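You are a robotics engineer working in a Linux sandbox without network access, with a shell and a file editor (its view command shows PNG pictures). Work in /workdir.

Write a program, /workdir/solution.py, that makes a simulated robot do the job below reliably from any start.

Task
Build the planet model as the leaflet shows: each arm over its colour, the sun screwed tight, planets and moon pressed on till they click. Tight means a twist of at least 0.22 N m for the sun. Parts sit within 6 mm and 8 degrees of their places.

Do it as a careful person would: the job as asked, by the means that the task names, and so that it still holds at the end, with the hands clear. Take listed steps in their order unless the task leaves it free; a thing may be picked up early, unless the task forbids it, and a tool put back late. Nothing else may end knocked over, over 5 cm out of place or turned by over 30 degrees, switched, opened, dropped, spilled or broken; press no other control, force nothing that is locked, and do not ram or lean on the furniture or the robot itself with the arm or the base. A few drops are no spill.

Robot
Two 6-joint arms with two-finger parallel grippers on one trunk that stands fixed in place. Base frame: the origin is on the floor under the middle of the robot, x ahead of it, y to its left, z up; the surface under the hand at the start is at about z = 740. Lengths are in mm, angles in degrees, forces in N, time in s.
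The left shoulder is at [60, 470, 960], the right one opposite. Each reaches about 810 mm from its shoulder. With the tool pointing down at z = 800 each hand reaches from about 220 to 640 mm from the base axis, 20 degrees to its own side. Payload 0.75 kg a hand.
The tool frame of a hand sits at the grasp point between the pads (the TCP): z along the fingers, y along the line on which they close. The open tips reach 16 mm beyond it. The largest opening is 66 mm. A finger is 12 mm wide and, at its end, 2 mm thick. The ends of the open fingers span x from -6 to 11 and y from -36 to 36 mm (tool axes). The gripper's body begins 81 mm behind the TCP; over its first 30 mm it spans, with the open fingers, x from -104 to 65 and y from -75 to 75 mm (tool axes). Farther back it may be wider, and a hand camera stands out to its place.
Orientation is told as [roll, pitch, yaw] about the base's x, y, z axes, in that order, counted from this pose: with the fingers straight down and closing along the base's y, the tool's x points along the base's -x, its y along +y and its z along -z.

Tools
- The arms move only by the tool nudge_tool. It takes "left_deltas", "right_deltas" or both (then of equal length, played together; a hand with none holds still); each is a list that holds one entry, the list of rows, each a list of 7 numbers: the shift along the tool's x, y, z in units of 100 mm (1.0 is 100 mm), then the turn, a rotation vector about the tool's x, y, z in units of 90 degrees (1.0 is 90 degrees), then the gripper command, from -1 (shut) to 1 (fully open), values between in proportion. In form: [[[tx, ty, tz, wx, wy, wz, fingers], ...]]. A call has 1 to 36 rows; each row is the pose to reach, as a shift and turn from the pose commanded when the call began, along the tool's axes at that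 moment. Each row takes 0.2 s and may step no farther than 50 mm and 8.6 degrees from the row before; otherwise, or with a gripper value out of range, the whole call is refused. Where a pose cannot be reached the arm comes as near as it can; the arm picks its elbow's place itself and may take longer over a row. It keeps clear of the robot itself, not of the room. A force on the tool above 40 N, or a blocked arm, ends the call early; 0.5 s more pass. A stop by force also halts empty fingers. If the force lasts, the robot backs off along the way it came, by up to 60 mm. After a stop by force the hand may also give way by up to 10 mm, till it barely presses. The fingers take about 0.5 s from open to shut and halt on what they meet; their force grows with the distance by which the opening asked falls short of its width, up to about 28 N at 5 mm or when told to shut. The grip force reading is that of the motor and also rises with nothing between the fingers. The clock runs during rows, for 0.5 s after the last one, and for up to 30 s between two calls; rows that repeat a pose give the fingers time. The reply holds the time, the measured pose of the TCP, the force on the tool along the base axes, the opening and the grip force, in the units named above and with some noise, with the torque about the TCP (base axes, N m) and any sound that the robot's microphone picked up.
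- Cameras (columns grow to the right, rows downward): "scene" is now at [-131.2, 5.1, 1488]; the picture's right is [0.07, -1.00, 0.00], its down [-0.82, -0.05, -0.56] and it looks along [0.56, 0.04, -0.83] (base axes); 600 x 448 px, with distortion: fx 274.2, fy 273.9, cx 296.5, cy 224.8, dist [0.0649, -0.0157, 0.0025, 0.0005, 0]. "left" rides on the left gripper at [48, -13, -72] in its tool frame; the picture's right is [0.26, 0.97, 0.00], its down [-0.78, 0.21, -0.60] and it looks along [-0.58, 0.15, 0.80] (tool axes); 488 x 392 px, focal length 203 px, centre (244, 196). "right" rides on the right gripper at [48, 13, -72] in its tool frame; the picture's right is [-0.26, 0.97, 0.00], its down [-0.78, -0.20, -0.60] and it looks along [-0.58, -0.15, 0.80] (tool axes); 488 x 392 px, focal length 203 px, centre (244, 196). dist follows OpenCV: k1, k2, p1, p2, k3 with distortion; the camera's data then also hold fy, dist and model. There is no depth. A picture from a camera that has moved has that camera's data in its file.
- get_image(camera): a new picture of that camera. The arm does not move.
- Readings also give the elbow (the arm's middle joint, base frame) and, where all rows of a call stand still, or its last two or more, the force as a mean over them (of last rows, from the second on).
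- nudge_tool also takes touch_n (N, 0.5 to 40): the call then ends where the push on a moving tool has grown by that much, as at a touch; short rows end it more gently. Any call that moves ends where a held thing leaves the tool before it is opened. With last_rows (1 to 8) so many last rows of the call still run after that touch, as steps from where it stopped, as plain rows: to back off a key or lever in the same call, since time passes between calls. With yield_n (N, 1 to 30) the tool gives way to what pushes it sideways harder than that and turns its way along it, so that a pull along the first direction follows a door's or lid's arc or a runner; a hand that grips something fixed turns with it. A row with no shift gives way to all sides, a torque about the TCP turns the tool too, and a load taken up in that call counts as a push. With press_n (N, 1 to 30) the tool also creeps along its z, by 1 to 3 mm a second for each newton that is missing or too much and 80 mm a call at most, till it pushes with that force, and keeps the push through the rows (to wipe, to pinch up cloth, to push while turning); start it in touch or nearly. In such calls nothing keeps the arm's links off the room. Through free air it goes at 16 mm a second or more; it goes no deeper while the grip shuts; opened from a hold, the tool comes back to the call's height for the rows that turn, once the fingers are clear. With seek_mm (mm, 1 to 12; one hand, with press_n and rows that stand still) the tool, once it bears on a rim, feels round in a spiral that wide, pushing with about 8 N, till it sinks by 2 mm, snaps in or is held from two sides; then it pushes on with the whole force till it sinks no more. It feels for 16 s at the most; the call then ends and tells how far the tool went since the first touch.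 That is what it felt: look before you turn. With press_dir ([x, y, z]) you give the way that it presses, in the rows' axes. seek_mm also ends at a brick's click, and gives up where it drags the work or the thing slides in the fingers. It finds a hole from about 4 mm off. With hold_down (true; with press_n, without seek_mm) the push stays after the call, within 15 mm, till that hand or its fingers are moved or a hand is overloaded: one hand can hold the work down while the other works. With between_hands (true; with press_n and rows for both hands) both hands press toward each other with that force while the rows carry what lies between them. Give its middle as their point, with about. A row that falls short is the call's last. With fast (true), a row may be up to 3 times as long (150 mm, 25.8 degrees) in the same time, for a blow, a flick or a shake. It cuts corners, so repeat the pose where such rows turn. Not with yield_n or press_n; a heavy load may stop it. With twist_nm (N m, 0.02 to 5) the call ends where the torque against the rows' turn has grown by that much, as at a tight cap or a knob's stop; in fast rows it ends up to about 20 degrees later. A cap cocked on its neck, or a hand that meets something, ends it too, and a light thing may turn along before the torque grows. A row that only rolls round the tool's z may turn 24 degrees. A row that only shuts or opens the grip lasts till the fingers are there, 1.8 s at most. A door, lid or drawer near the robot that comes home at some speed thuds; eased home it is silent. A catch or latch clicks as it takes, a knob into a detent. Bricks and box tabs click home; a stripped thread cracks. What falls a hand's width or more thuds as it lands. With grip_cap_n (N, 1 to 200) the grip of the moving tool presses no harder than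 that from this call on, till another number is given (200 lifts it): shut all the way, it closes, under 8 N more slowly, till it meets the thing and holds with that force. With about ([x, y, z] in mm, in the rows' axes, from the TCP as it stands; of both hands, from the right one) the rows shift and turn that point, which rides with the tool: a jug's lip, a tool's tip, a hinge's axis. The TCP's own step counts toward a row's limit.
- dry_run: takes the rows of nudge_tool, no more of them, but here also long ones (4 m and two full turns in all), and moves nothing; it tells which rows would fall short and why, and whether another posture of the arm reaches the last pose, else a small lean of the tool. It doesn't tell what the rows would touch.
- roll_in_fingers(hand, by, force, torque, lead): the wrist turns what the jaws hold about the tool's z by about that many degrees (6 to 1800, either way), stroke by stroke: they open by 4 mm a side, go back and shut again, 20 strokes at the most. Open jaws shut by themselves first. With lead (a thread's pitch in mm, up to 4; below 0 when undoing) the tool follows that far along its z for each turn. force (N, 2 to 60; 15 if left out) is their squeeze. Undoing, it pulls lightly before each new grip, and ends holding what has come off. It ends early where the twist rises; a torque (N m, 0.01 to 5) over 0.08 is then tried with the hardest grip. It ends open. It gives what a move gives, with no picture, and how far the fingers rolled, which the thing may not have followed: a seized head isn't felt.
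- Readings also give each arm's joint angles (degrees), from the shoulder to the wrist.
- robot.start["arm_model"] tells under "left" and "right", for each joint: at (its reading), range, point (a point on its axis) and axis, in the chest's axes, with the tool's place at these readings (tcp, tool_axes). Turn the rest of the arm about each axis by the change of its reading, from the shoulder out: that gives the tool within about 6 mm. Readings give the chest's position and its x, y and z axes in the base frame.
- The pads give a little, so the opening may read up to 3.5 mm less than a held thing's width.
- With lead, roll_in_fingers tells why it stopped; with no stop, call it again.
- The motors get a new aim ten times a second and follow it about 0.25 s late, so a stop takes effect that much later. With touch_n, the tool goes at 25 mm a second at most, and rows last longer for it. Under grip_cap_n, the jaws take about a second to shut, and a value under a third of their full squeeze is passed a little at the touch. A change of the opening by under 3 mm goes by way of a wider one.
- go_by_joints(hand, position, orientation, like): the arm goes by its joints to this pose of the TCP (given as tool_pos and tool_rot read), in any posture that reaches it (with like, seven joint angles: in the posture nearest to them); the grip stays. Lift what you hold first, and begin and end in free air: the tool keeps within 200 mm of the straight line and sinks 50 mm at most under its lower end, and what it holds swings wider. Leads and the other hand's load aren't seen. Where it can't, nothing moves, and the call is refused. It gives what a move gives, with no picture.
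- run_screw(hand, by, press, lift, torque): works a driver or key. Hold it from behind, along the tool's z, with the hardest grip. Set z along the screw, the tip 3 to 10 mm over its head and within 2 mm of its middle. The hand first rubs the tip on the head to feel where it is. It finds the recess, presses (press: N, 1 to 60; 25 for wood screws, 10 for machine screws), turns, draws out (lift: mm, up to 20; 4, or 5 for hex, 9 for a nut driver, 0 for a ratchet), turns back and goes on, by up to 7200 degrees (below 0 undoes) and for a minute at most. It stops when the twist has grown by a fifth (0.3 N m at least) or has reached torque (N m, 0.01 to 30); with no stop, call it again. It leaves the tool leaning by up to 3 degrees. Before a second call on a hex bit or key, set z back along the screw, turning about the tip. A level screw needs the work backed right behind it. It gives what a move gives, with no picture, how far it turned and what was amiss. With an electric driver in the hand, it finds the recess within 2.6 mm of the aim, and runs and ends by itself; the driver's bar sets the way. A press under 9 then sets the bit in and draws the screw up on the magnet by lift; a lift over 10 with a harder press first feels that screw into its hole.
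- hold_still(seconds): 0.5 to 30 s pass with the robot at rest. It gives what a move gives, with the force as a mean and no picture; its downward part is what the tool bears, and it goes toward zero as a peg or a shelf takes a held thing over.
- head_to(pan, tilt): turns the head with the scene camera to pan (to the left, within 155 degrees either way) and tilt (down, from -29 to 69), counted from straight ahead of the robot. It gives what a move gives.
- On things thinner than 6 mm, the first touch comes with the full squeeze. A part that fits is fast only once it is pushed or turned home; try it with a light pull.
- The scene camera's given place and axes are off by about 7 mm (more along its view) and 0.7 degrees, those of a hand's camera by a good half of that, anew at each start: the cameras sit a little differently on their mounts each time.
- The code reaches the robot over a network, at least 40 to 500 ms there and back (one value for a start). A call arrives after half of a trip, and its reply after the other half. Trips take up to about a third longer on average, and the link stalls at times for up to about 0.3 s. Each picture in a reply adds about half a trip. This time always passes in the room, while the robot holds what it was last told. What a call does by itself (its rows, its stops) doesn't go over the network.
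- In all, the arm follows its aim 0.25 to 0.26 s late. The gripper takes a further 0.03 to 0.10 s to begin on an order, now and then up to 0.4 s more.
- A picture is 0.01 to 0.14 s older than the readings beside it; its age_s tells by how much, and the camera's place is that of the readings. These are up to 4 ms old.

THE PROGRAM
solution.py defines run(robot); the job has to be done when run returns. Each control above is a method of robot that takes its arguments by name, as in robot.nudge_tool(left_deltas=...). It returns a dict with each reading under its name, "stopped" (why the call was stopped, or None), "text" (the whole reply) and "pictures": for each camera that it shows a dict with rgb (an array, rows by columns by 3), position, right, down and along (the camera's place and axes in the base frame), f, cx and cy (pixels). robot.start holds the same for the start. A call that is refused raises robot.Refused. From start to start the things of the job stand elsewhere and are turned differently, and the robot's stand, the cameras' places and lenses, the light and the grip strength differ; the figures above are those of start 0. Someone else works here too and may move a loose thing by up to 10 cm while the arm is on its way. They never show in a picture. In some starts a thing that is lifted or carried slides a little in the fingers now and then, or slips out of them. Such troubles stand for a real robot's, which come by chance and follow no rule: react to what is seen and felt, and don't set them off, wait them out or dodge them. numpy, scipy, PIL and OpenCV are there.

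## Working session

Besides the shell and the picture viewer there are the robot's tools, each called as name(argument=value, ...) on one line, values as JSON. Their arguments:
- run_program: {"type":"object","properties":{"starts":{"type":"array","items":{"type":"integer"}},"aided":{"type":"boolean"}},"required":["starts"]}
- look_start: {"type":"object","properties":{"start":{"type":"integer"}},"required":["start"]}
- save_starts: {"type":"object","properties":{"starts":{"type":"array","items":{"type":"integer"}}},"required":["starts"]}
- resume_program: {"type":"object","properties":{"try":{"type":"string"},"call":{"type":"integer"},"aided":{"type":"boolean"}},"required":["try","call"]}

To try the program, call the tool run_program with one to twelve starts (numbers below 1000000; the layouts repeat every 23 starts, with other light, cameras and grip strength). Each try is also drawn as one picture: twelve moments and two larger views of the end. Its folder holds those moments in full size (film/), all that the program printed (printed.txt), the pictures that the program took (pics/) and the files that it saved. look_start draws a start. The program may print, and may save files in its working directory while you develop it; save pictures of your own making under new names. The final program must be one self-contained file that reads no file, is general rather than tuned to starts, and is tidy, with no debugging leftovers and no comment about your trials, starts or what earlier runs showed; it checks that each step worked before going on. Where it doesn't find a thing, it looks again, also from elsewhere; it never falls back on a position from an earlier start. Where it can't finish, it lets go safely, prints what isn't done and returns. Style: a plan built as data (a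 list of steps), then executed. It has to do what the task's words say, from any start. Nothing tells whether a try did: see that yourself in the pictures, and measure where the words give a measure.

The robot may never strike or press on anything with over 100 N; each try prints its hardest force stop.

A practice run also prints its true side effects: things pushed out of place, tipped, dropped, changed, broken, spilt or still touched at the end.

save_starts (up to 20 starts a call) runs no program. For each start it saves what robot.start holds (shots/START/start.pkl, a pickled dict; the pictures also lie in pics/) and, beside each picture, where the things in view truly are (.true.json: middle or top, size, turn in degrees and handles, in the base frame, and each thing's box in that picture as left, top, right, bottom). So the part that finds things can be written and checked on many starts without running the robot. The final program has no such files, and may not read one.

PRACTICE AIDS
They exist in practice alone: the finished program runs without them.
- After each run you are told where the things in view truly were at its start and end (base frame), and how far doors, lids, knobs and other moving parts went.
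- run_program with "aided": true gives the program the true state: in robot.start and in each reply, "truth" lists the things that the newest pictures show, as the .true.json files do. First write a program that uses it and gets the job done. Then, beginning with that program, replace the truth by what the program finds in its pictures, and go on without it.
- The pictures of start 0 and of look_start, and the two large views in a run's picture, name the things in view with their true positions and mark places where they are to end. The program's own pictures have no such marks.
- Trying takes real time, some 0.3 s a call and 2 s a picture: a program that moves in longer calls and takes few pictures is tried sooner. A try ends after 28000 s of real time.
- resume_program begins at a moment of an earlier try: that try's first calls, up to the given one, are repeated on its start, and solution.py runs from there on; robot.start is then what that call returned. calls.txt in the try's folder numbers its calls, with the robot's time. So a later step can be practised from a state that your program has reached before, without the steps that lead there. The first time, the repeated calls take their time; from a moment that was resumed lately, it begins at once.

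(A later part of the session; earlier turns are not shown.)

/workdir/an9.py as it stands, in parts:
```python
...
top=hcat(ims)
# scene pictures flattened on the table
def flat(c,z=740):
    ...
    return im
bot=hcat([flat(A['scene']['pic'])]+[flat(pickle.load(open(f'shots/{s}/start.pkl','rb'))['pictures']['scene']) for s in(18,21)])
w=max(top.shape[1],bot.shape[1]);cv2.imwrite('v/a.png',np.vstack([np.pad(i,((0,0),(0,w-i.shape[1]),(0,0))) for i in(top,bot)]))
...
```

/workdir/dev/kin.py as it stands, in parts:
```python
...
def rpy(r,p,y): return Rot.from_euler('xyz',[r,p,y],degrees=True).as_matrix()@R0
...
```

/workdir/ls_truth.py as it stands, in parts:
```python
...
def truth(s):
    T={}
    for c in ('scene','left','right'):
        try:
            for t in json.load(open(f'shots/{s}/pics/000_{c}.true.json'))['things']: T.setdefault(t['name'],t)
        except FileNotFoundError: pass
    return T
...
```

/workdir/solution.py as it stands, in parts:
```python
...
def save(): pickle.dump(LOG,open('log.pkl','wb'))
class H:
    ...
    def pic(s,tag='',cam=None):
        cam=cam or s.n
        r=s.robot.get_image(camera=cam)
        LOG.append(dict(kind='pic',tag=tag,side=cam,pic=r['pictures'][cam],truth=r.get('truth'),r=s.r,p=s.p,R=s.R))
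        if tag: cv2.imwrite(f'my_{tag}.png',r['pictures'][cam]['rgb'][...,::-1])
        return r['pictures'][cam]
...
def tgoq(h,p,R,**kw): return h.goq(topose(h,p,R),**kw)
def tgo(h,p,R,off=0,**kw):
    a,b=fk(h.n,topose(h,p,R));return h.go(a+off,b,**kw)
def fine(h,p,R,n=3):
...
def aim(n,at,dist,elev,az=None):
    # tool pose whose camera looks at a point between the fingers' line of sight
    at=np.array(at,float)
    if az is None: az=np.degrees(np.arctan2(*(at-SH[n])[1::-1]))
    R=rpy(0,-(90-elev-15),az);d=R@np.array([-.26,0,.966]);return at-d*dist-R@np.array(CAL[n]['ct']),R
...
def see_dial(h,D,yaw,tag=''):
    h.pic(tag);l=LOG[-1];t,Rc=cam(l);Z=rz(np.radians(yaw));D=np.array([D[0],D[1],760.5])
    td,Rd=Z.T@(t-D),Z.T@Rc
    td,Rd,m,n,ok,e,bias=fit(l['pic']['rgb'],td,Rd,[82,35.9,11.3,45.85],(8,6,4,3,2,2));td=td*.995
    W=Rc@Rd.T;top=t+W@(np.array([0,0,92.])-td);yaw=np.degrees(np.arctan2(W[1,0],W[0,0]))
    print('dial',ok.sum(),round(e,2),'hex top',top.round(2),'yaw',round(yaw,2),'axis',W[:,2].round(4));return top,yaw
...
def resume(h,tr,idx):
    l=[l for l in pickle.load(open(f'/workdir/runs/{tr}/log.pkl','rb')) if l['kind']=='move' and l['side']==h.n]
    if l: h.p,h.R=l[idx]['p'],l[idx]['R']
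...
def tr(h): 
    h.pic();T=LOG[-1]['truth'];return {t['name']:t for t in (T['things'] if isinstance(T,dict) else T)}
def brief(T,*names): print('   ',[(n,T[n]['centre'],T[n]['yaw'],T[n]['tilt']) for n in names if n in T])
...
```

```bash
cd /workdir; cat dev/base3.py; cat an5.py; cat ls_truth.py mont.py
```

```text
from scipy.ndimage import map_coordinates
from scipy.optimize import least_squares
np.set_printoptions(precision=2,suppress=True,linewidth=170)
def proj(P,t,R): X=(P-t)@R;return X[...,:2]/X[...,2:]*203+[244,196]
def arrows(g):
    tip,wr,ww,nr=g;P=[];T=[];K=[]
    poly=np.array([[tip,0,0],[wr,ww,0],[nr,0,0],[wr,-ww,0]])
    for k in range(6):
        for i in range(4):
            a,b=poly[i],poly[(i+1)%4];n=10 if i in(0,3) else 3
            for s in (np.linspace(.2,.9,n) if i==0 else np.linspace(.1,.8,n) if i==3 else np.linspace(.3,.7,n)):
                P.append(rz(k*np.pi/3)@(a+(b-a)*s));T.append(rz(k*np.pi/3)@(b-a)/np.linalg.norm(b-a));K.append(k)
    return np.array(P),np.array(T),np.array(K)
COL=np.array([[90,170,100],[230,190,50],[200,50,45],[130,130,135],[225,130,60],[50,100,190.]]);BG=np.array([50,52,80.])
def measure(img,uv,n,d,w):
    s=np.arange(-w-1,w+1.01,.5);p=uv[:,None]+n[:,None]*s[:,None]
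    v=cv2.remap(img,p[...,0].astype('f4'),p[...,1].astype('f4'),cv2.INTER_CUBIC,borderValue=(0,0,0))
    f=np.einsum('ijk,ik->ij',v,d);g=f[:,:-2]-f[:,2:];g=g[:,:-2]*.25+g[:,1:-1]*.5+g[:,2:]*.25;s=s[2:-2]
    i=np.clip(g.argmax(1),1,len(s)-2);r=np.arange(len(i));a,b,c=g[r,i-1],g[r,i],g[r,i+1]
    off=s[i]+.5*np.clip(.5*(a-c)/(a-2*b+c-1e-9),-1,1)
    out=v[r,np.minimum(i+2+4,v.shape[1]-1)]
    return off,b,out
def fit(img,t,R,g,ws=(14,10,6,3,2,2)):
    P,T,K=arrows(g);img=img.astype('f4');d=COL[K]-BG;d=d/(d*d).sum(1,keepdims=True)
    for w in ws:
        uv=proj(P,t,R);n=proj(P+np.cross(T,[0,0,1])*.1,t,R)-uv;tt=proj(P+T*.1,t,R)-uv;tt/=np.linalg.norm(tt,axis=1,keepdims=True)
        n-=tt*(n*tt).sum(1,keepdims=True);n/=np.linalg.norm(n,axis=1,keepdims=True)
        off,b,out=measure(img,uv,n,d,w);ok=(b>.12)&(out[:,2]>out[:,0]+5)&(uv>4).all(1)&(uv<[484,388]).all(1)
        m=uv+n*off[:,None]
        def res(x):
            r=((proj(P,t+x[:3],Rot.from_rotvec(x[3:6]/200).as_matrix()@R)-m)*n).sum(1)[ok]+x[6]
            return np.r_[r,x[:6]*(.2 if w>6 else .001),x[6]*3]
        o=least_squares(res,np.zeros(7),loss='cauchy',f_scale=w/6);x=o.x
        t=t+x[:3];R=Rot.from_rotvec(x[3:6]/200).as_matrix()@R
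    return t,R,m,n,ok&(abs(((proj(P,t,R)-m)*n).sum(1)+x[6])<.6),np.median(abs(o.fun)),x[6]
def coarse(img,t,R):
    # template match in the rectified plane
    g=np.arange(-150,150,2.);X,Y=np.meshgrid(g,g);uv=proj(np.stack([X,Y,0*X],-1),t,R).astype('f4')
    a=cv2.remap(img,uv[...,0],uv[...,1],cv2.INTER_LINEAR).astype('f4');best=None
    for an in range(-8,9,2):
        tp=np.zeros((100,100,3),'f4');tp[:]=[170,125,75];cv2.circle(tp,(50,50),48,BG.tolist(),-1)
        for k in range(6): cv2.fillPoly(tp,[((np.array([[82,0,0],[37,11,0],[45,0,0],[37,-11,0]])@rz(k*np.pi/3+np.radians(an)).T)[:,:2]/2+50).round().astype('i4')],COL[k].tolist())
        f=lambda z:np.dstack([z[...,0]-z[...,2],z[...,1]-z[...,0]])
        m=cv2.matchTemplate(f(a),f(tp),cv2.TM_CCOEFF_NORMED);_,v,_,loc=cv2.minMaxLoc(m)
        if best is None or v>best[0]: best=(v,an,np.array([loc[0]*2-50,loc[1]*2-50,0.]))
    Z=rz(np.radians(-best[1]));return Z@(t-best[2]),Z@R
CM={'left':np.array([[.2565,.9665,0],[-.7757,.2055,-.5967],[-.577,.153,.802]]).T,'right':np.array([[-.2565,.9665,0],[-.7757,-.2055,-.5967],[-.577,-.153,.802]]).T}
CM={k:Rot.from_matrix(v).as_matrix() for k,v in CM.items()}
CR={'left':[-.44,.45,.35],'right':[-.5,.42,.32]}
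def tool(l,s): return fk(s,ik(s,np.array(l['r'][s+'_tool_pos']),rpy(*l['r'][s+'_tool_rot']))+np.radians(CAL[s]['dq']))
def cam(l):
    s=l['side'];p,R=tool(l,s);return p+R@CAL[s]['ct'],R@CM[s]@Rot.from_rotvec(CR[s],degrees=True).as_matrix()

def see_dial(h,D,yaw,tag=''):
    h.pic(tag);l=LOG[-1];t,Rc=cam(l);Z=rz(np.radians(yaw));D=np.array([D[0],D[1],760.5])
    td,Rd=Z.T@(t-D),Z.T@Rc
    td,Rd,m,n,ok,e,bias=fit(l['pic']['rgb'],td,Rd,[82,35.9,11.3,45.85],(8,6,4,3,2,2));td=td*.995
    W=Rc@Rd.T;top=t+W@(np.array([0,0,92.])-td);yaw=np.degrees(np.arctan2(W[1,0],W[0,0]))
    print('dial',ok.sum(),round(e,2),'hex top',top.round(2),'yaw',round(yaw,2),'axis',W[:,2].round(4));return top,yaw
def show(h,tag=''):
    p,R=tpose(h);print('   ',tag,p.round(1),Rot.from_matrix(R@R0).as_euler('xyz',degrees=True).round(1),'F',h.r[h.n+'_ft_force'],h.r[h.n+'_torque'],h.r[h.n+'_gripper_width'])
def resume(h,tr,idx):
    l=[l for l in pickle.load(open(f'/workdir/runs/{tr}/log.pkl','rb')) if l['kind']=='move' and l['side']==h.n]
    if l: h.p,h.R=l[idx]['p'],l[idx]['R']
KJ=np.array([2.7,4.6,5.6,.82,1.8,.18])
def loaded(h,p,R,F):
    q=ik(h.n,p,R);return fk(h.n,q+np.radians(jac(h.n,q).T@np.r_[F,0,0,0]/KJ))
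def tr(h): 
    h.pic();T=LOG[-1]['truth'];return {t['name']:t for t in (T['things'] if isinstance(T,dict) else T)}
def brief(T,*names): print('   ',[(n,T[n]['centre'],T[n]['yaw'],T[n]['tilt']) for n in names if n in T])
import sys;sys.path.insert(0,'dev')
from kin import *
from scipy.optimize import least_squares
np.set_printoptions(precision=2,suppress=True,linewidth=170)
L=pickle.load(open('cal3.pkl','rb'))
def grav(side,q):
    p,R,P,A=fk(side,q,True)
    ms=[(1,(P[1]+P[2])/2,.8),(2,(P[2]+P[3])/2,.8),(5,P[3]+R[:,2]*90,.7)]
    return np.array([sum(np.cross((c-P[j])/1000,[0,0,-9.8*m])@A[j] for k,c,m in ms if k>=j) for j in range(6)])
for side in('left','right'):
  LL=[l for l in L if l['side']==side and l['n']>100][:30]
  for src in('tool','cam'):
    Q=[];M=[];tt=[]
    for l in LL:
        c=l['pic'];Rt=rpy(*l['r'][side+'_tool_rot']);Rc=np.array([c['right'],c['down'],c['along']]).T
        M.append(Rt.T@Rc);tt.append(Rt.T@(c['position']-l['r'][side+'_tool_pos']))
    M=Rot.from_matrix(M).mean().as_matrix();t0=np.mean(tt,0)
    for l in LL:
        c=l['pic'];Rc=np.array([c['right'],c['down'],c['along']]).T
        Q.append(ik(side,np.array(l['r'][side+'_tool_pos']),rpy(*l['r'][side+'_tool_rot'])) if src=='tool' else ik(side,c['position']-Rc@M.T@t0,Rc@M.T))
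    G=[grav(side,q) for q in Q]
    names=['dq']*6+['ct']*3+['cr']*3+['scale']+['dial']*4+['grav']*6+['baser']*2+['tcpr']*3
    for use in(['dq','ct','cr','scale','dial'],['dq','ct','cr','scale','dial','grav'],['dq','ct','cr','scale','dial','baser'],['ct','cr','scale','dial','tcpr'],['dq','ct','cr','scale','dial','grav','baser'],['dq','ct','cr','scale','dial','grav','baser','tcpr']):
      mask=np.isin(names,use)
      def res(y):
        x=np.zeros(len(names));x[mask]=y;o=[]
        Z=rz(np.radians(69+x[16]));D=np.array([450,23,756.])+x[13:16]
        for l,q,g in zip(LL,Q,G):
            p,R=fk(side,q+np.radians(x[:6]+x[17:23]*g));B=Rot.from_rotvec([x[23],x[24],0],degrees=True).as_matrix();p=B@(p-SH[side])+SH[side];R=B@R
            R=Rot.from_rotvec(x[25:28],degrees=True).as_matrix()@R
            t=p+R@(t0+x[6:9]);Rc=R@M@Rot.from_rotvec(x[9:12],degrees=True).as_matrix()
            tm=Z@l['t']*(1+x[12]/100)+D;Rm=Z@l['Rc']
            # position residual at the dial
            o.append(np.r_[Rc@Rm.T@(D-tm)+t-D,Rot.from_matrix(Rc@Rm.T).as_rotvec(degrees=True)*3])
        return np.r_[np.ravel(o),y*.02,x[[13,14,16]]*2,x[9:12]*.5]
      o=least_squares(res,np.zeros(mask.sum()));r=o.fun[:6*len(LL)].reshape(-1,6);x=np.zeros(len(names));x[mask]=o.x
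      print(side,src,use[4:],'rms',r.std(0)/[1,1,1,3,3,3]);
      if src=='cam':print('     ',' '.join(f'{n}{x[np.array(names)==n]}' for n in use))
import json,glob,sys
def truth(s):
    T={}
    for c in ('scene','left','right'):
        try:
            for t in json.load(open(f'shots/{s}/pics/000_{c}.true.json'))['things']: T.setdefault(t['name'],t)
        except FileNotFoundError: pass
    return T
if __name__=='__main__':
  for s in range(12):
    T=truth(s)
    print(s,len(T))
    for n in sorted(T):
        t=T[n]; print('   ',n,t['centre'],t['size'],t['yaw'],t['tilt'],{k:v for k,v in t.items() if k not in('name','centre','size','yaw','tilt','box','foot_top_z')})
import sys,cv2,numpy as np
# mont.py out cols scale rot files...
out,cols,s,rot=sys.argv[1],int(sys.argv[2]),float(sys.argv[3]),int(sys.argv[4])
ims=[]
for f in sys.argv[5:]:
    im=cv2.imread(f)
    if rot and im.shape[1]==488: im=cv2.rotate(im,cv2.ROTATE_180)
    im=cv2.resize(im,(int(488*s),int(392*s)),interpolation=cv2.INTER_CUBIC if s>1 else cv2.INTER_AREA)
    cv2.putText(im,f.split('/')[-1][:-4],(5,18),0,.55,(0,255,255),1,cv2.LINE_AA)
    ims.append(im)
while len(ims)%cols: ims.append(ims[0]*0)
cv2.imwrite(out,np.vstack([np.hstack(ims[i:i+cols]) for i in range(0,len(ims),cols)]))
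```

View /workdir/start0/pics/000_scene.png

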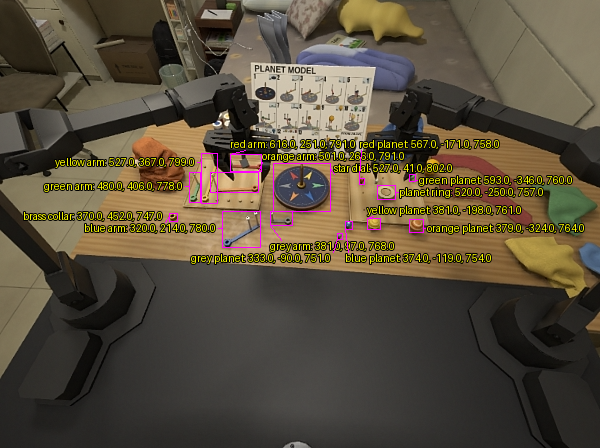

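```bash
cd /workdir; ls v runs/004_start0 runs/010_start3 runs/010_start3/film; cat solution.py | tail -40; python -c "
from ls_truth import truth
T=truth(3)
for n in sorted(T): print(n,{k:v for k,v in T[n].items() if k not in('name','box')})"
```

```text
runs/004_start0:
calls.txt
film
film.png
log.pkl
my_blue0.png
my_collar0.png
my_grey0.png
my_leaf0.png
my_leaf1.png
my_leaf2.png
my_leaf3.png
my_pl0.png
my_pl1.png
my_post0.png
my_post1.png
my_post2.png
my_ring0.png
my_ring1.png
my_s0.png
my_sun0.png
pics
printed.txt
solution.py

runs/010_start3:
calls.txt
film
film.png
log.pkl
my_a.png
my_p0.png
my_p1.png
my_p2.png
my_p3.png
my_p3L.png
my_p4L.png
my_p5L.png
pics
printed.txt
solution.py

runs/010_start3/film:
00_116s.png
01_131s.png
02_138s.png
03_154s.png
04_171s.png
05_191s.png
06_202s.png
07_229s.png
08_254s.png
09_284s.png
10_299s.png
11_325s.png

v:
a.png
b.png
c.png
lay0.png
lay1.png
lay2.png
lay3.png
    td,Rd=Z.T@(t-D),Z.T@Rc
    td,Rd,m,n,ok,e,bias=fit(l['pic']['rgb'],td,Rd,[82,35.9,11.3,45.85],(8,6,4,3,2,2));td=td*.995
    W=Rc@Rd.T;top=t+W@(np.array([0,0,92.])-td);yaw=np.degrees(np.arctan2(W[1,0],W[0,0]))
    print('dial',ok.sum(),round(e,2),'hex top',top.round(2),'yaw',round(yaw,2),'axis',W[:,2].round(4));return top,yaw
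def show(h,tag=''):
    p,R=tpose(h);print('   ',tag,p.round(1),Rot.from_matrix(R@R0).as_euler('xyz',degrees=True).round(1),'F',h.r[h.n+'_ft_force'],h.r[h.n+'_torque'],h.r[h.n+'_gripper_width'])
def resume(h,tr,idx):
    l=[l for l in pickle.load(open(f'/workdir/runs/{tr}/log.pkl','rb')) if l['kind']=='move' and l['side']==h.n]
    if l: h.p,h.R=l[idx]['p'],l[idx]['R']
KJ=np.array([2.7,4.6,5.6,.82,1.8,.18])
def loaded(h,p,R,F):
    q=ik(h.n,p,R);return fk(h.n,q+np.radians(jac(h.n,q).T@np.r_[F,0,0,0]/KJ))
def tr(h): 
    h.pic();T=LOG[-1]['truth'];return {t['name']:t for t in (T['things'] if isinstance(T,dict) else T)}
def brief(T,*names): print('   ',[(n,T[n]['centre'],T[n]['yaw'],T[n]['tilt']) for n in names if n in T])
def run(robot):
    L,Rr=H(robot,'left'),H(robot,'right')
    try: go(robot,L,Rr)
    finally: save()
def go(robot,L,Rr):
    resume(L,'009_start3',-1);resume(Rr,'007_start3',-1);L.g=-1
    L.go(L.p+[0,0,22],quiet=True)
    R1=L.R
    for a in(35,70,105,140):
        L.go(R=rz(np.radians(a))@R1,ang=5,hold=2,quiet=True);show(L,a)
    L.go(g=0,hold=4,quiet=True);L.go(L.p+[0,0,130],step=20);top,yaw=see_dial(L,[341,30],69+140,'a');brief(tr(L),'star dial','yellow arm')
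    tgoq(L,[300,300,1000],rpy(0,0,0),quiet=True)
    h=Rr;R=rpy(0,0,45);c=np.array([340,-218,765.]);dz=4
    tgoq(h,c+[0,0,120],R,quiet=True);tgo(h,c+[0,0,50],R,quiet=True);fine(h,c+[0,0,dz+25],R);h.pic('p0');h.go(h.p-[0,0,25],step=5,hold=2);show(h)
    h.go(g=-1,hold=5,quiet=True);show(h);h.pic('p1');h.go(h.p+[0,0,190],quiet=True)
    R=rpy(0,0,60);a=np.radians(yaw+60);pin=np.r_[top[:2]+160*np.array([np.cos(a),np.sin(a)]),875]
    tgo(h,pin+[0,0,25+dz+40],R,quiet=True);top,yaw=see_dial(h,top,yaw,'p2');a=np.radians(yaw+60);pin=np.r_[top[:2]+160*np.array([np.cos(a),np.sin(a)]),875];print('pin',pin)
    p,Rl=aim('left',pin+[0,0,5],230,25,-75);tgoq(L,p,Rl,quiet=True,hold=2)
    fine(h,pin+[0,0,25+dz+4],R);h.pic('p3');L.pic('p3L')
    for i in range(5): h.go(h.p-[0,0,2],hold=1,quiet=True);show(h,i)
    L.pic('p4L')
    for F in(3,6,9,12,15,18):
        p0,R0_=(h.p,h.R) if F==3 else (p0,R0_)
        h.path([loaded(h,p0,R0_,[0,0,-F])]*3,quiet=True);show(h,F)
    L.pic('p5L');brief(tr(h),'star dial','yellow arm','yellow planet')
blue arm {'centre': [531.0, 198.0, 786.0], 'size': [128.0, 25.0, 80.0], 'yaw': -174.0, 'tilt': 0, 'foot_top_z': [746.0, 826.0]}
blue planet {'centre': [607.0, -234.0, 760.0], 'size': [21.0, 21.0, 29.0], 'yaw': 74.0, 'tilt': 0, 'foot_top_z': [746.0, 775.0]}
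brass collar {'centre': [678.0, 193.0, 747.0], 'size': [22.0, 22.0, 14.0], 'yaw': 102.0, 'tilt': 0, 'foot_top_z': [740.0, 754.0]}
green arm {'centre': [376.0, 517.0, 772.0], 'size': [83.0, 25.0, 65.0], 'yaw': 83.0, 'tilt': 0, 'foot_top_z': [740.0, 805.0]}
green planet {'centre': [458.0, -232.0, 760.0], 'size': [20.0, 20.0, 28.0], 'yaw': -93.0, 'tilt': 0, 'foot_top_z': [746.0, 774.0]}
grey arm {'centre': [694.0, 310.0, 768.0], 'size': [67.0, 25.0, 55.0], 'yaw': 52.0, 'tilt': 0, 'foot_top_z': [740.0, 795.0]}
grey planet {'centre': [575.0, -392.0, 747.0], 'size': [15.0, 15.0, 23.0], 'yaw': -34.0, 'tilt': 78, 'foot_top_z': [735.0, 759.0]}
orange arm {'centre': [323.0, 332.0, 785.0], 'size': [147.0, 25.0, 91.0], 'yaw': -56.0, 'tilt': 0, 'foot_top_z': [740.0, 831.0]}
orange planet {'centre': [642.0, 5.0, 758.0], 'size': [40.0, 40.0, 48.0], 'yaw': -61.0, 'tilt': 61, 'foot_top_z': [723.0, 793.0]}
planet ring {'centre': [520.0, -250.0, 757.0], 'size': [58.0, 58.0, 4.0], 'yaw': -90.0, 'tilt': 0, 'foot_top_z': [755.0, 759.0]}
red arm {'centre': [486.0, 330.0, 791.0], 'size': [123.0, 25.0, 90.0], 'yaw': 0.0, 'tilt': 0, 'foot_top_z': [746.0, 836.0]}
red planet {'centre': [612.0, -186.0, 758.0], 'size': [17.0, 17.0, 25.0], 'yaw': -111.0, 'tilt': 0, 'foot_top_z': [746.0, 771.0]}
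star dial {'centre': [450.0, 23.0, 802.0], 'size': [200.0, 200.0, 124.0], 'yaw': 69.0, 'tilt': 0, 'foot_top_z': [740.0, 864.0]}
white moon {'centre': [581.0, -292.0, 756.0], 'size': [13.0, 13.0, 21.0], 'yaw': -137.0, 'tilt': 0, 'foot_top_z': [746.0, 767.0]}
yellow arm {'centre': [513.0, 370.0, 799.0], 'size': [177.0, 25.0, 106.0], 'yaw': 0.0, 'tilt': 0, 'foot_top_z': [746.0, 852.0]}
yellow planet {'centre': [340.0, -218.0, 761.0], 'size': [40.0, 40.0, 42.0], 'yaw': -80.0, 'tilt': 0, 'foot_top_z': [740.0, 782.0]}
```

```bash
cd /workdir; python mont.py v/a.png 2 1.9 1 runs/004_start0/my_leaf[0-3].png; cat runs/010_start3/printed.txt | cut -c1-220; python mont.py v/b.png 4 1 1 runs/010_start3/my_*.png
```

```text
    35 [337.1  30.8 787.6] [  -2.2   -1.2 -166.2] F [-3.6, 6.5, -5.8] [-0.38, -0.22, -0.29] 20.8
    70 [341.9  32.3 788.9] [  -3.3   -0.3 -131.6] F [-1.5, 5.3, -4.9] [0.08, -0.61, -0.29] 23.2
    105 [339.8  28.3 788.7] [ -4.    0.  -96.7] F [2.1, -3.0, -3.9] [-0.02, -0.43, -0.31] 23.2
    140 [343.5  33.5 788.9] [ -3.9   2.3 -59.8] F [2.2, -3.1, 7.6] [1.23, -0.27, 0.04] 20.8
left t 278.2 cmd [338.9  27.2 919.6] err [ -0.8   2.7 -19. ] rot [ 1.4  1.  -0.3] F [1.2, -0.4, -3.1] w 32.7 []
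dial 10 0.06 hex top [386.11  38.28 879.34] yaw -147.86 axis [0.51 0.11 0.85]
    [('star dial', [347.0, 28.0, 802.0], 131.0, 0), ('yellow arm', [320.0, -47.0, 818.0], -110.0, 3)]
  fine [-1.38 -3.96 -7.43] [-0.81  0.72  0.04]
  fine [0.78 0.87 0.43] [ 0.2  -0.23  0.03]
  fine [ 0.6  -0.02  0.69] [-0.08 -0.23  0.05]
right t 293.9 cmd [ 341.7 -219.2  763.9] err [1.4 4.2 6.8] rot [ 0.8 -0.4 -0. ] F [0.1, 0.4, 1.8] w 65.8 []
     [ 341.3 -217.5  769. ] [ 0.  -0.1 44.9] F [0.1, 0.4, 1.8] [-0.09, 0.09, -0.04] 65.8
     [ 341.4 -218.   768.6] [-0.1 -0.1 45. ] F [0.2, 0.6, 5.5] [-0.07, 0.14, -0.05] 37.8
dial 7 0.01 hex top [ 261.17 -171.59  987.73] yaw -47.52 axis [-0.81 -0.54 -0.25]
pin [ 417.39 -137.01  875.  ]
  fine [-0.77 -1.68 -7.61] [-0.69  0.37  0.05]
  fine [ 0.62 -1.31 -0.15] [ 0.07  0.05 -0.04]
  fine [0.25 0.87 1.44] [ 0.18 -0.13 -0.03]
    0 [ 417.4 -137.7  906. ] [ 0.   0.1 60. ] F [0.1, 0.4, 1.9] [-0.11, 0.12, 0.0] 37.9
    1 [ 417.1 -138.2  903.1] [ 0.   0.1 60. ] F [-0.8, 0.2, 1.7] [-0.07, 0.08, -0.02] 37.9
    2 [ 417.6 -138.   902.2] [ 0.  0. 60.] F [0.6, 0.8, 3.0] [-0.13, 0.11, 0.0] 37.9
    3 [ 417.8 -137.6  900.4] [-0.   0.  59.9] F [-0.7, 0.0, 2.3] [-0.13, 0.07, -0.02] 37.9
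    4 [ 417.8 -137.9  898.3] [-0.  0. 60.] F [0.2, -0.1, 1.7] [-0.08, 0.11, 0.0] 37.9
    3 [ 417.3 -138.5  894.6] [ 0.1  0.3 60. ] F [-0.6, 0.0, 1.3] [-0.01, 0.0, -0.02] 37.9
    6 [ 416.1 -139.5  890.9] [ 0.3  0.8 60. ] F [0.3, -0.4, 2.8] [-0.09, 0.09, -0.02] 37.9
    9 [ 415.5 -140.1  887.5] [ 0.4  1.2 60. ] F [0.8, -0.7, 1.9] [-0.08, 0.08, -0.02] 37.9
    12 [ 414.6 -141.1  883.5] [ 0.5  1.6 60. ] F [0.3, -0.6, 1.7] [-0.01, 0.01, 0.0] 37.9
    15 [ 413.8 -142.   880.7] [ 0.6  2.  60. ] F [1.2, 0.3, 1.4] [-0.07, 0.05, 0.04] 37.9
    18 [ 412.2 -142.5  877. ] [ 1.   2.5 60. ] F [0.0, 1.0, 1.3] [-0.1, 0.08, 0.01] 37.9
    [('star dial', [347.0, 28.0, 802.0], 131.0, 0), ('yellow arm', [320.0, -47.0, 818.0], -110.0, 3), ('yellow planet', [412.0, -146.0, 870.0], -65.0, 4)]
```

View /workdir/v/a.png

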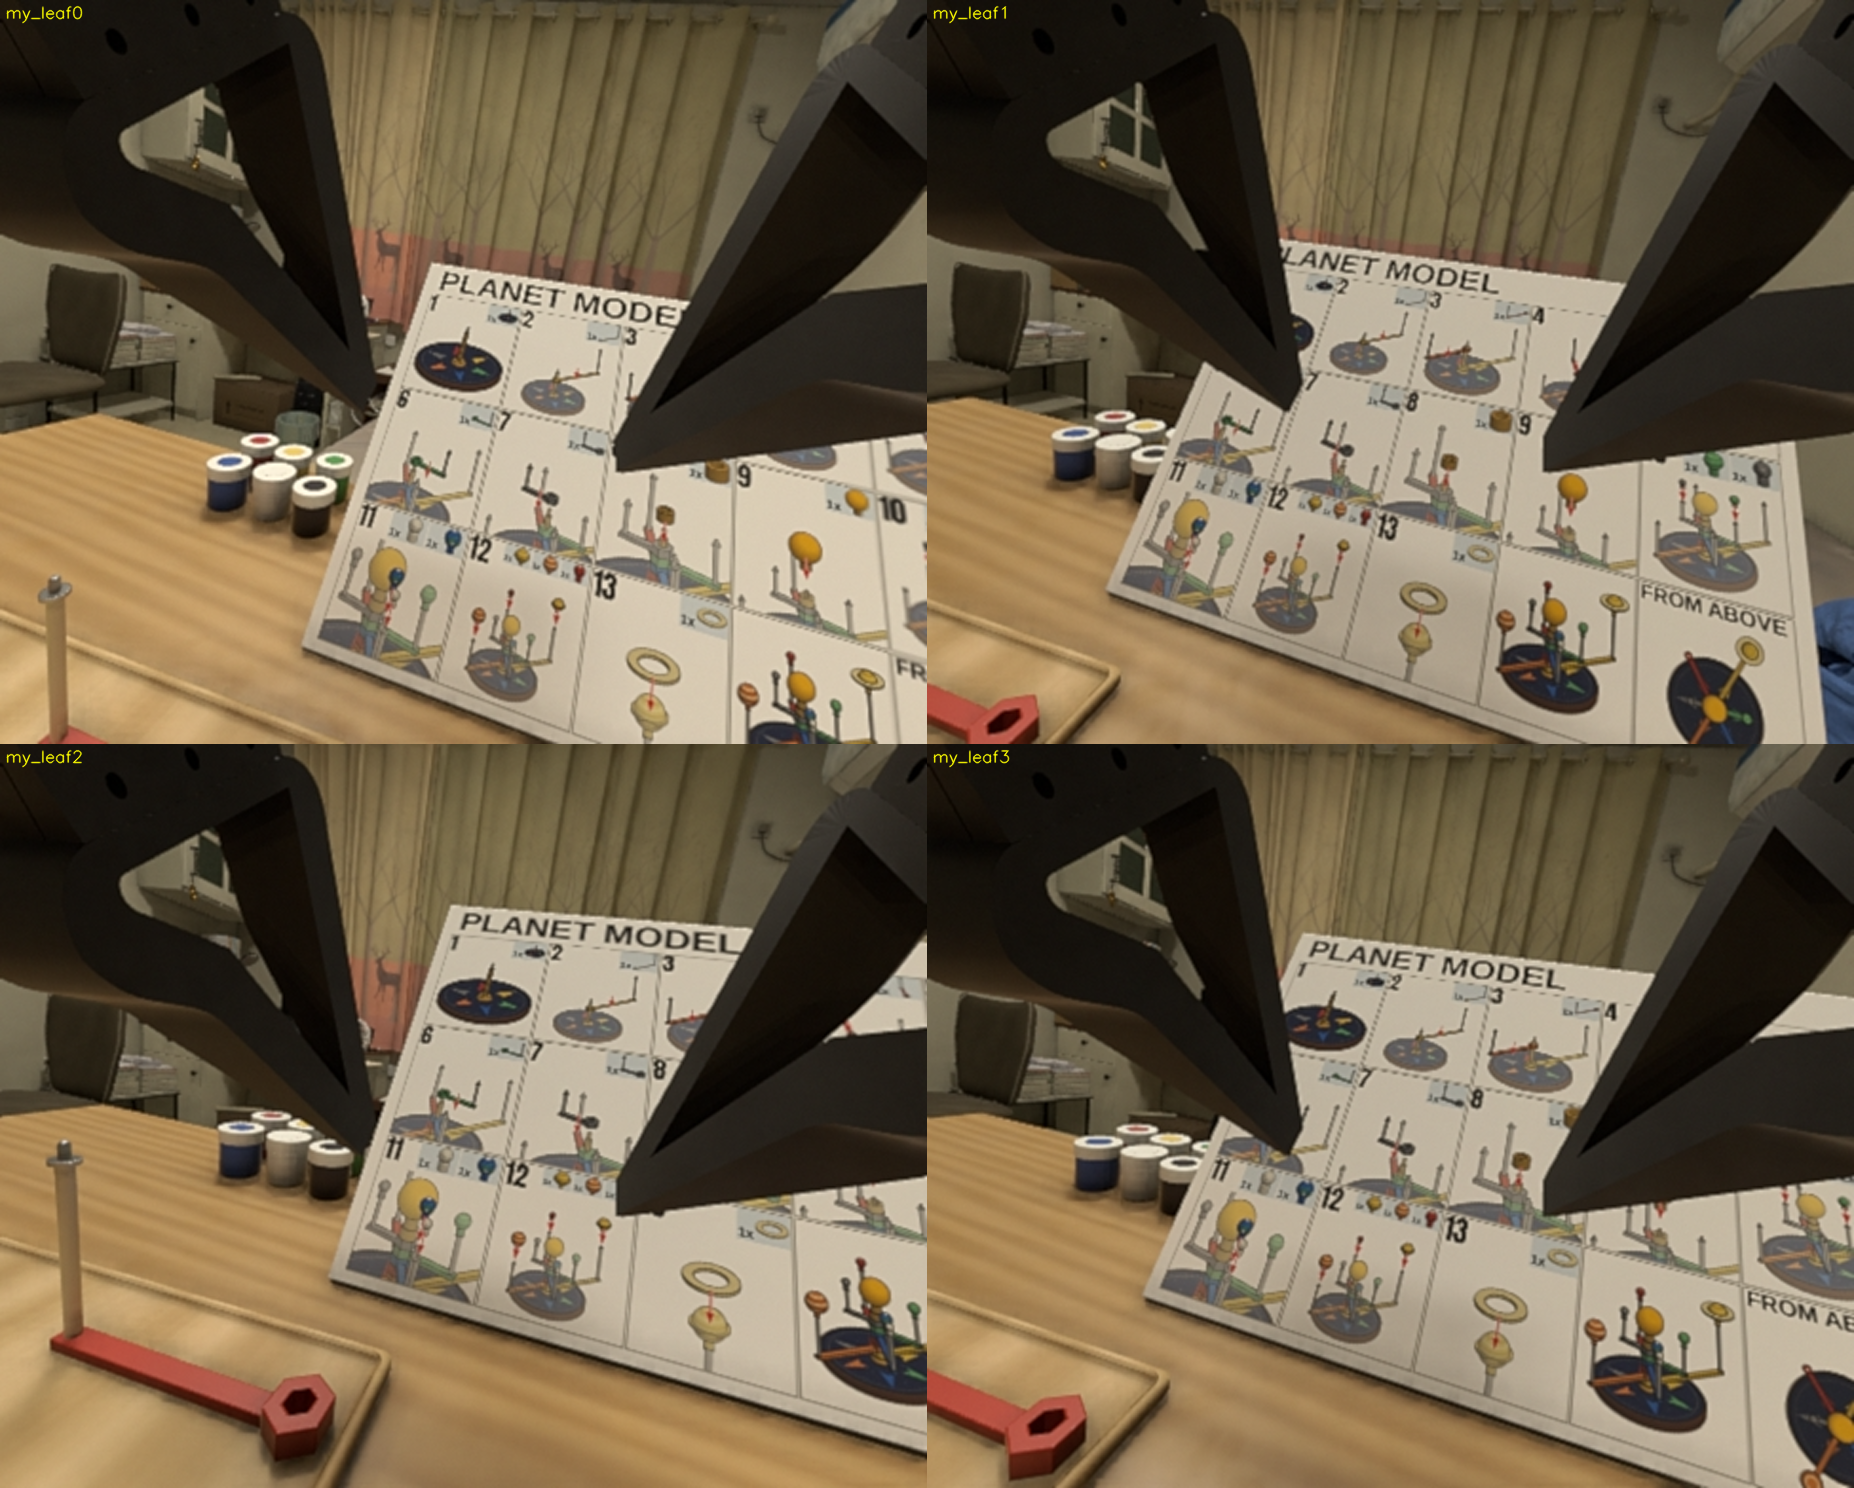

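View /workdir/v/b.png

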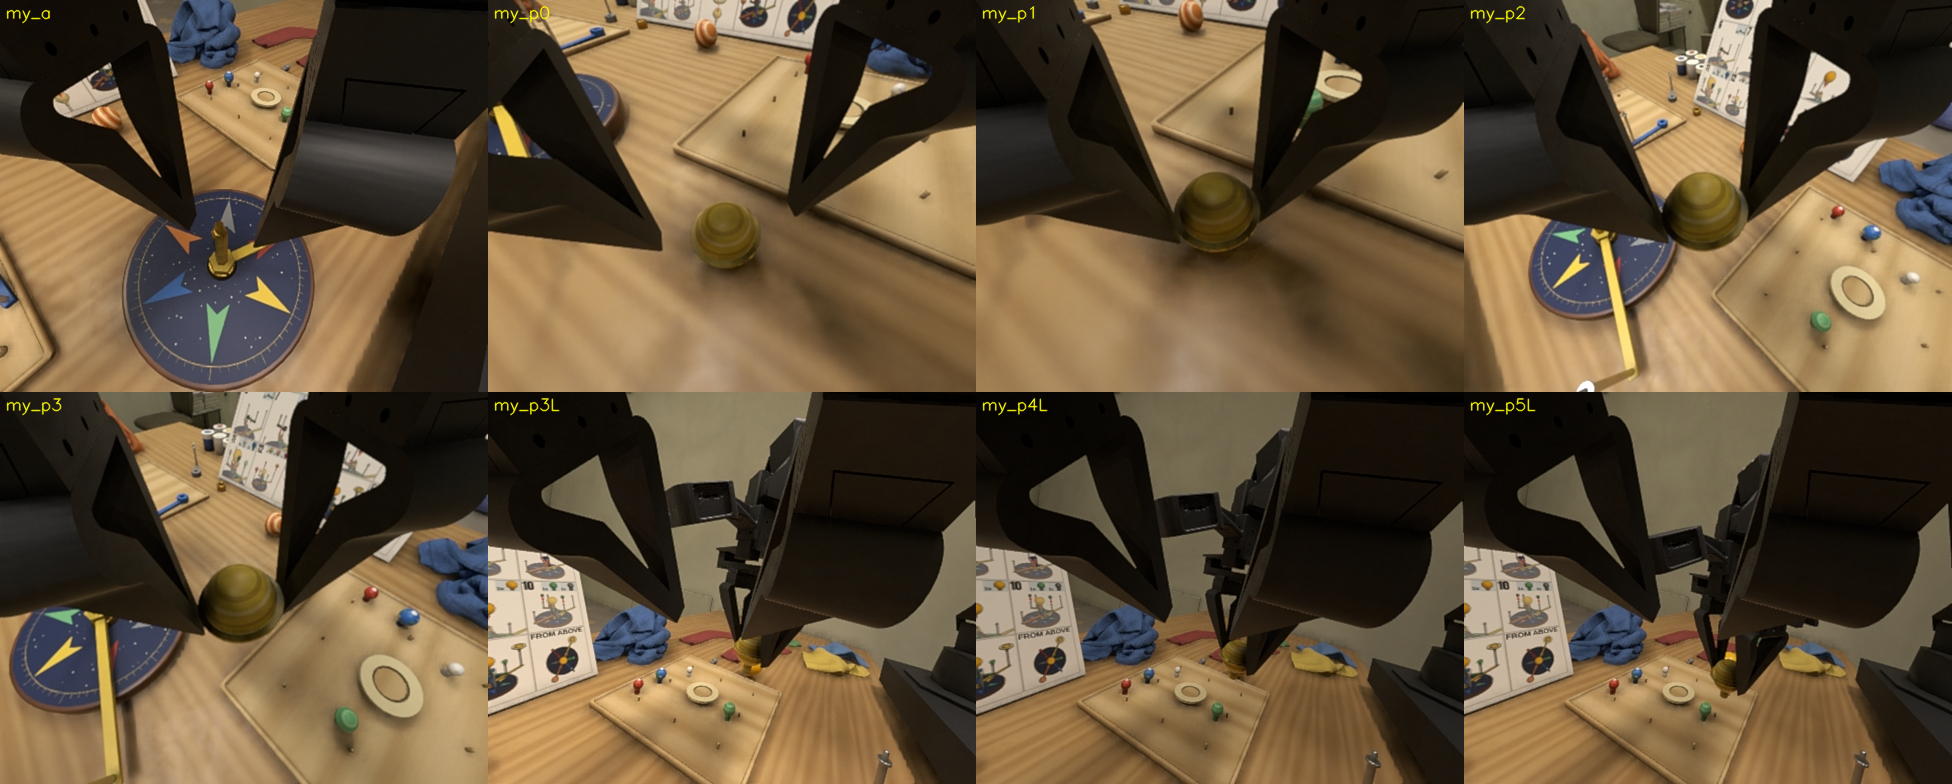

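```bash
cd /workdir; cat > an10.py <<'E'
from ls_truth import truth
import pickle,numpy as np,cv2,collections
S=collections.defaultdict(set);ims=[]
for s in range(23):
    T=truth(s)
    for n,t in T.items(): S[n].add(tuple(t['size']))
    st=pickle.load(open(f'shots/{s}/start.pkl','rb'));d=T['star dial']
    row=[]
    for cam in('scene',):
        c=st['pictures'][cam];R=np.array([c['right'],c['down'],c['along']]).T
        g=np.linspace(-125,125,150);X,Y=np.meshgrid(g,-g);a=np.radians(d['yaw'])
        P=np.stack([X*np.cos(a)-Y*np.sin(a)+d['centre'][0],X*np.sin(a)+Y*np.cos(a)+d['centre'][1],0*X+760],-1)
        Q=((P-c['position'])@R).reshape(-1,3)
        uv,_=cv2.projectPoints(Q,np.zeros(3),np.zeros(3),np.array([[c['f'],0,c['cx']],[0,c.get('fy',c['f']),c['cy']],[0,0,1]]),np.array(c.get('dist',[0]*5),float))
        uv=uv.reshape(150,150,2).astype('f4');im=cv2.remap(c['rgb'],uv[...,0],uv[...,1],cv2.INTER_CUBIC)[...,::-1].copy()
        cv2.putText(im,str(s),(2,14),0,.5,(0,255,255));ims.append(im)
for n in S: print(n,S[n])
print({k:(v if k!='rgb' else v.shape) for k,v in c.items()})
ims.append(ims[0]*0)
cv2.imwrite('v/a.png',np.vstack([np.hstack(ims[i:i+8]) for i in range(0,24,8)]))
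E
python an10.py; tail -3 runs/010_start3/calls.txt | cut -c1-200
```

```text
star dial {(200.0, 200.0, 124.0)}
yellow arm {(177.0, 25.0, 106.0)}
orange arm {(147.0, 25.0, 91.0)}
red arm {(123.0, 25.0, 90.0)}
blue arm {(128.0, 25.0, 80.0)}
green arm {(83.0, 25.0, 65.0)}
grey arm {(67.0, 25.0, 55.0)}
planet ring {(58.0, 58.0, 4.0)}
brass collar {(22.0, 22.0, 14.0)}
yellow planet {(40.0, 40.0, 42.0)}
orange planet {(40.0, 40.0, 48.0)}
red planet {(17.0, 17.0, 25.0)}
blue planet {(21.0, 21.0, 29.0)}
white moon {(13.0, 13.0, 21.0)}
green planet {(20.0, 20.0, 28.0)}
grey planet {(15.0, 15.0, 23.0)}
sun {(52.0, 52.0, 66.0)}
parts board {(250.0, 250.0, 18.0)}
{'position': array([-121.1,  -13. , 1502.9]), 'right': array([-0.1491, -0.9888,  0.    ]), 'down': array([-0.7027,  0.1059, -0.7035]), 'along': array([ 0.6957, -0.1049, -0.7107]), 'f': 269.7, 'cx': 296.5, 'cy': 224.8, 'fy': 269.4, 'dist': array([ 0.0649, -0.0157,  0.0025,  0.0005,  0.    ]), 'model': 'radial', 'age_s': 0.036, 'rgb': (448, 600, 3)}
238 324.4 s nudge_tool
239 324.6 s get_image
240 324.8 s get_image
```

View /workdir/v/a.png

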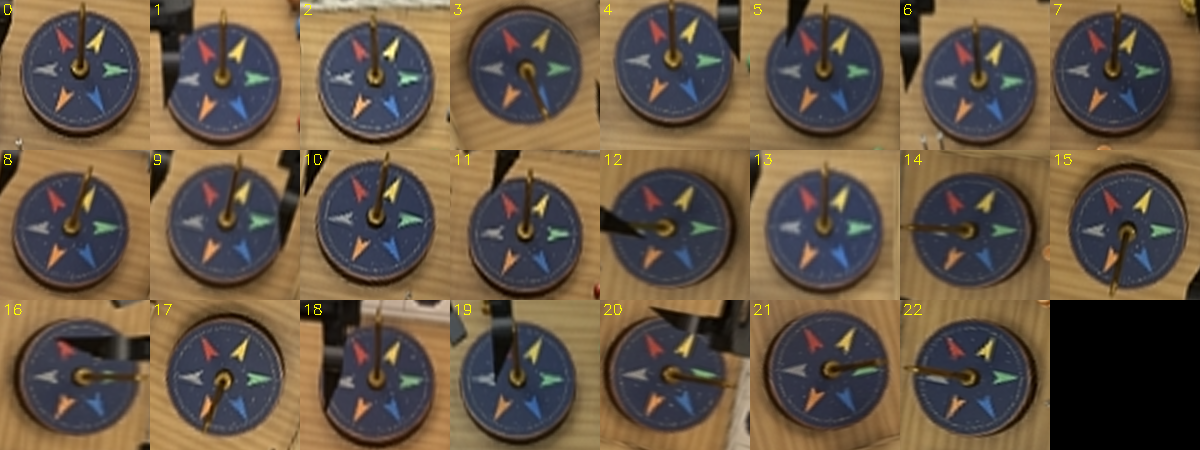

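```bash
cd /workdir; cat > /tmp/t.py <<'E'
def run(robot):
    L,Rr=H(robot,'left'),H(robot,'right')
    try: go(robot,L,Rr)
    finally: save()
def go(robot,L,h):
    resume(L,'010_start3',-1);resume(h,'010_start3',-1);L.g=0;h.g=-1
    h.go(h.p+[0,0,90],quiet=True)
    R=rpy(0,0,60);pin=np.array([290.5,-127.3,866])
    tgo(h,pin+[0,0,25+4+40],R,quiet=True);top,yaw=see_dial(h,[347,28],131,'p2')
    for i,(az,el) in enumerate([(-110,25),(-50,25)]):
        p,Rl=aim('left',pin+[0,0,5],170,el,az);L.g=1;tgoq(L,p+[0,0,60],Rl,quiet=True);tgoq(L,p,Rl,quiet=True,hold=3);L.pic(f'L{i}')
    fine(h,pin+[0,0,25+4+6],R);h.pic('p3');L.pic('p3L')
    brief(tr(h),'star dial','yellow arm','yellow planet')
E
cat dev/kin.py dev/base[123].py /tmp/t.py > solution.py
```

```text
(no output)
```

resume_program(try="010_start3", call=240, aided=true)

```text
start 3: the program ran to its end; ended at 343 s after 15 calls; force stops 0; side effects: orrery saturn is still touched; picture: runs/011_start3/film.png
truly, at the start (base frame, mm): star dial middle [450.0, 23.0, 802.0], turned 69.0 degrees; yellow arm middle [513.0, 370.0, 799.0], turned 0.0 degrees; orange arm middle [323.0, 332.0, 785.0], turned -56.0 degrees; red arm middle [486.0, 330.0, 791.0], turned 0.0 degrees; blue arm middle [531.0, 198.0, 786.0], turned -174.0 degrees; green arm middle [376.0, 517.0, 772.0], turned 83.0 degrees; grey arm middle [694.0, 310.0, 768.0], turned 52.0 degrees; planet ring middle [520.0, -250.0, 757.0], turned -90.0 degrees; brass collar middle [678.0, 193.0, 747.0], turned 102.0 degrees; yellow planet middle [340.0, -218.0, 761.0], turned -80.0 degrees; orange planet middle [642.0, 5.0, 758.0], turned -61.0 degrees; red planet middle [612.0, -186.0, 758.0], turned -111.0 degrees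; blue planet middle [607.0, -234.0, 760.0], turned 74.0 degrees; white moon middle [581.0, -292.0, 756.0], turned -137.0 degrees; green planet middle [458.0, -232.0, 760.0], turned -93.0 degrees; grey planet middle [575.0, -392.0, 747.0], turned -34.0 degrees
truly, at the end (base frame, mm): star dial middle [341.0, 24.0, 802.0], turned 135.0 degrees; yellow arm middle [286.0, -30.0, 824.0], turned -135.0 degrees; orange arm middle [323.0, 332.0, 785.0], turned -56.0 degrees; red arm middle [482.0, 331.0, 791.0], turned 0.0 degrees; blue arm middle [528.0, 199.0, 786.0], turned -173.0 degrees; green arm middle [376.0, 517.0, 772.0], turned 83.0 degrees; planet ring middle [520.0, -250.0, 757.0], turned -90.0 degrees; brass collar middle [678.0, 193.0, 747.0], turned 102.0 degrees; yellow planet middle [290.0, -131.0, 889.0], turned -65.0 degrees; orange planet middle [642.0, 5.0, 758.0], turned -61.0 degrees; red planet middle [612.0, -186.0, 758.0], turned -111.0 degrees; blue planet middle [607.0, -234.0, 760.0], turned 74.0 degrees; green planet middle [458.0, -232.0, 760.0], turned -93.0 degrees; sun middle [475.0, -390.0, 773.0], turned 149.0 degrees; parts board middle [520.0, -250.0, 749.0], turned -90.0 degrees; parts board middle [516.0, 311.0, 746.0], turned -90.0 degrees
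dial 27 0.04 hex top [338.93  26.68 860.94] yaw 137.01 axis [0.04 0.1  0.99]
left t 332.6 cmd [256.6 -67.2 992.4] err [ 75.8  13.1 -70.5] rot [ 14.4   7.9 -41.3] F [6.9, 7.5, 11.6] w 65.9 ['left hand out of reach, approached as far as the arm can: row 4 (row 4: the arm would meet the other arm; short by 7.0 mm and 8.0 degrees)']
  fine [7.27 0.78 6.92] [ 1.77 -0.93 -1.51]
  fine [3.57 0.22 8.83] [ 0.76 -0.67 -0.91]
  fine [0.72 0.27 5.09] [ 0.94 -0.58 -0.57]
    [('star dial', [341.0, 24.0, 802.0], 135.0, 0), ('yellow arm', [286.0, -30.0, 824.0], -135.0, 0), ('yellow planet', [290.0, -131.0, 889.0], -65.0, 5)]
```

```bash
cd /workdir; python mont.py v/b.png 3 1.2 1 runs/011_start3/my_*.png
```

```text
(no output)
```

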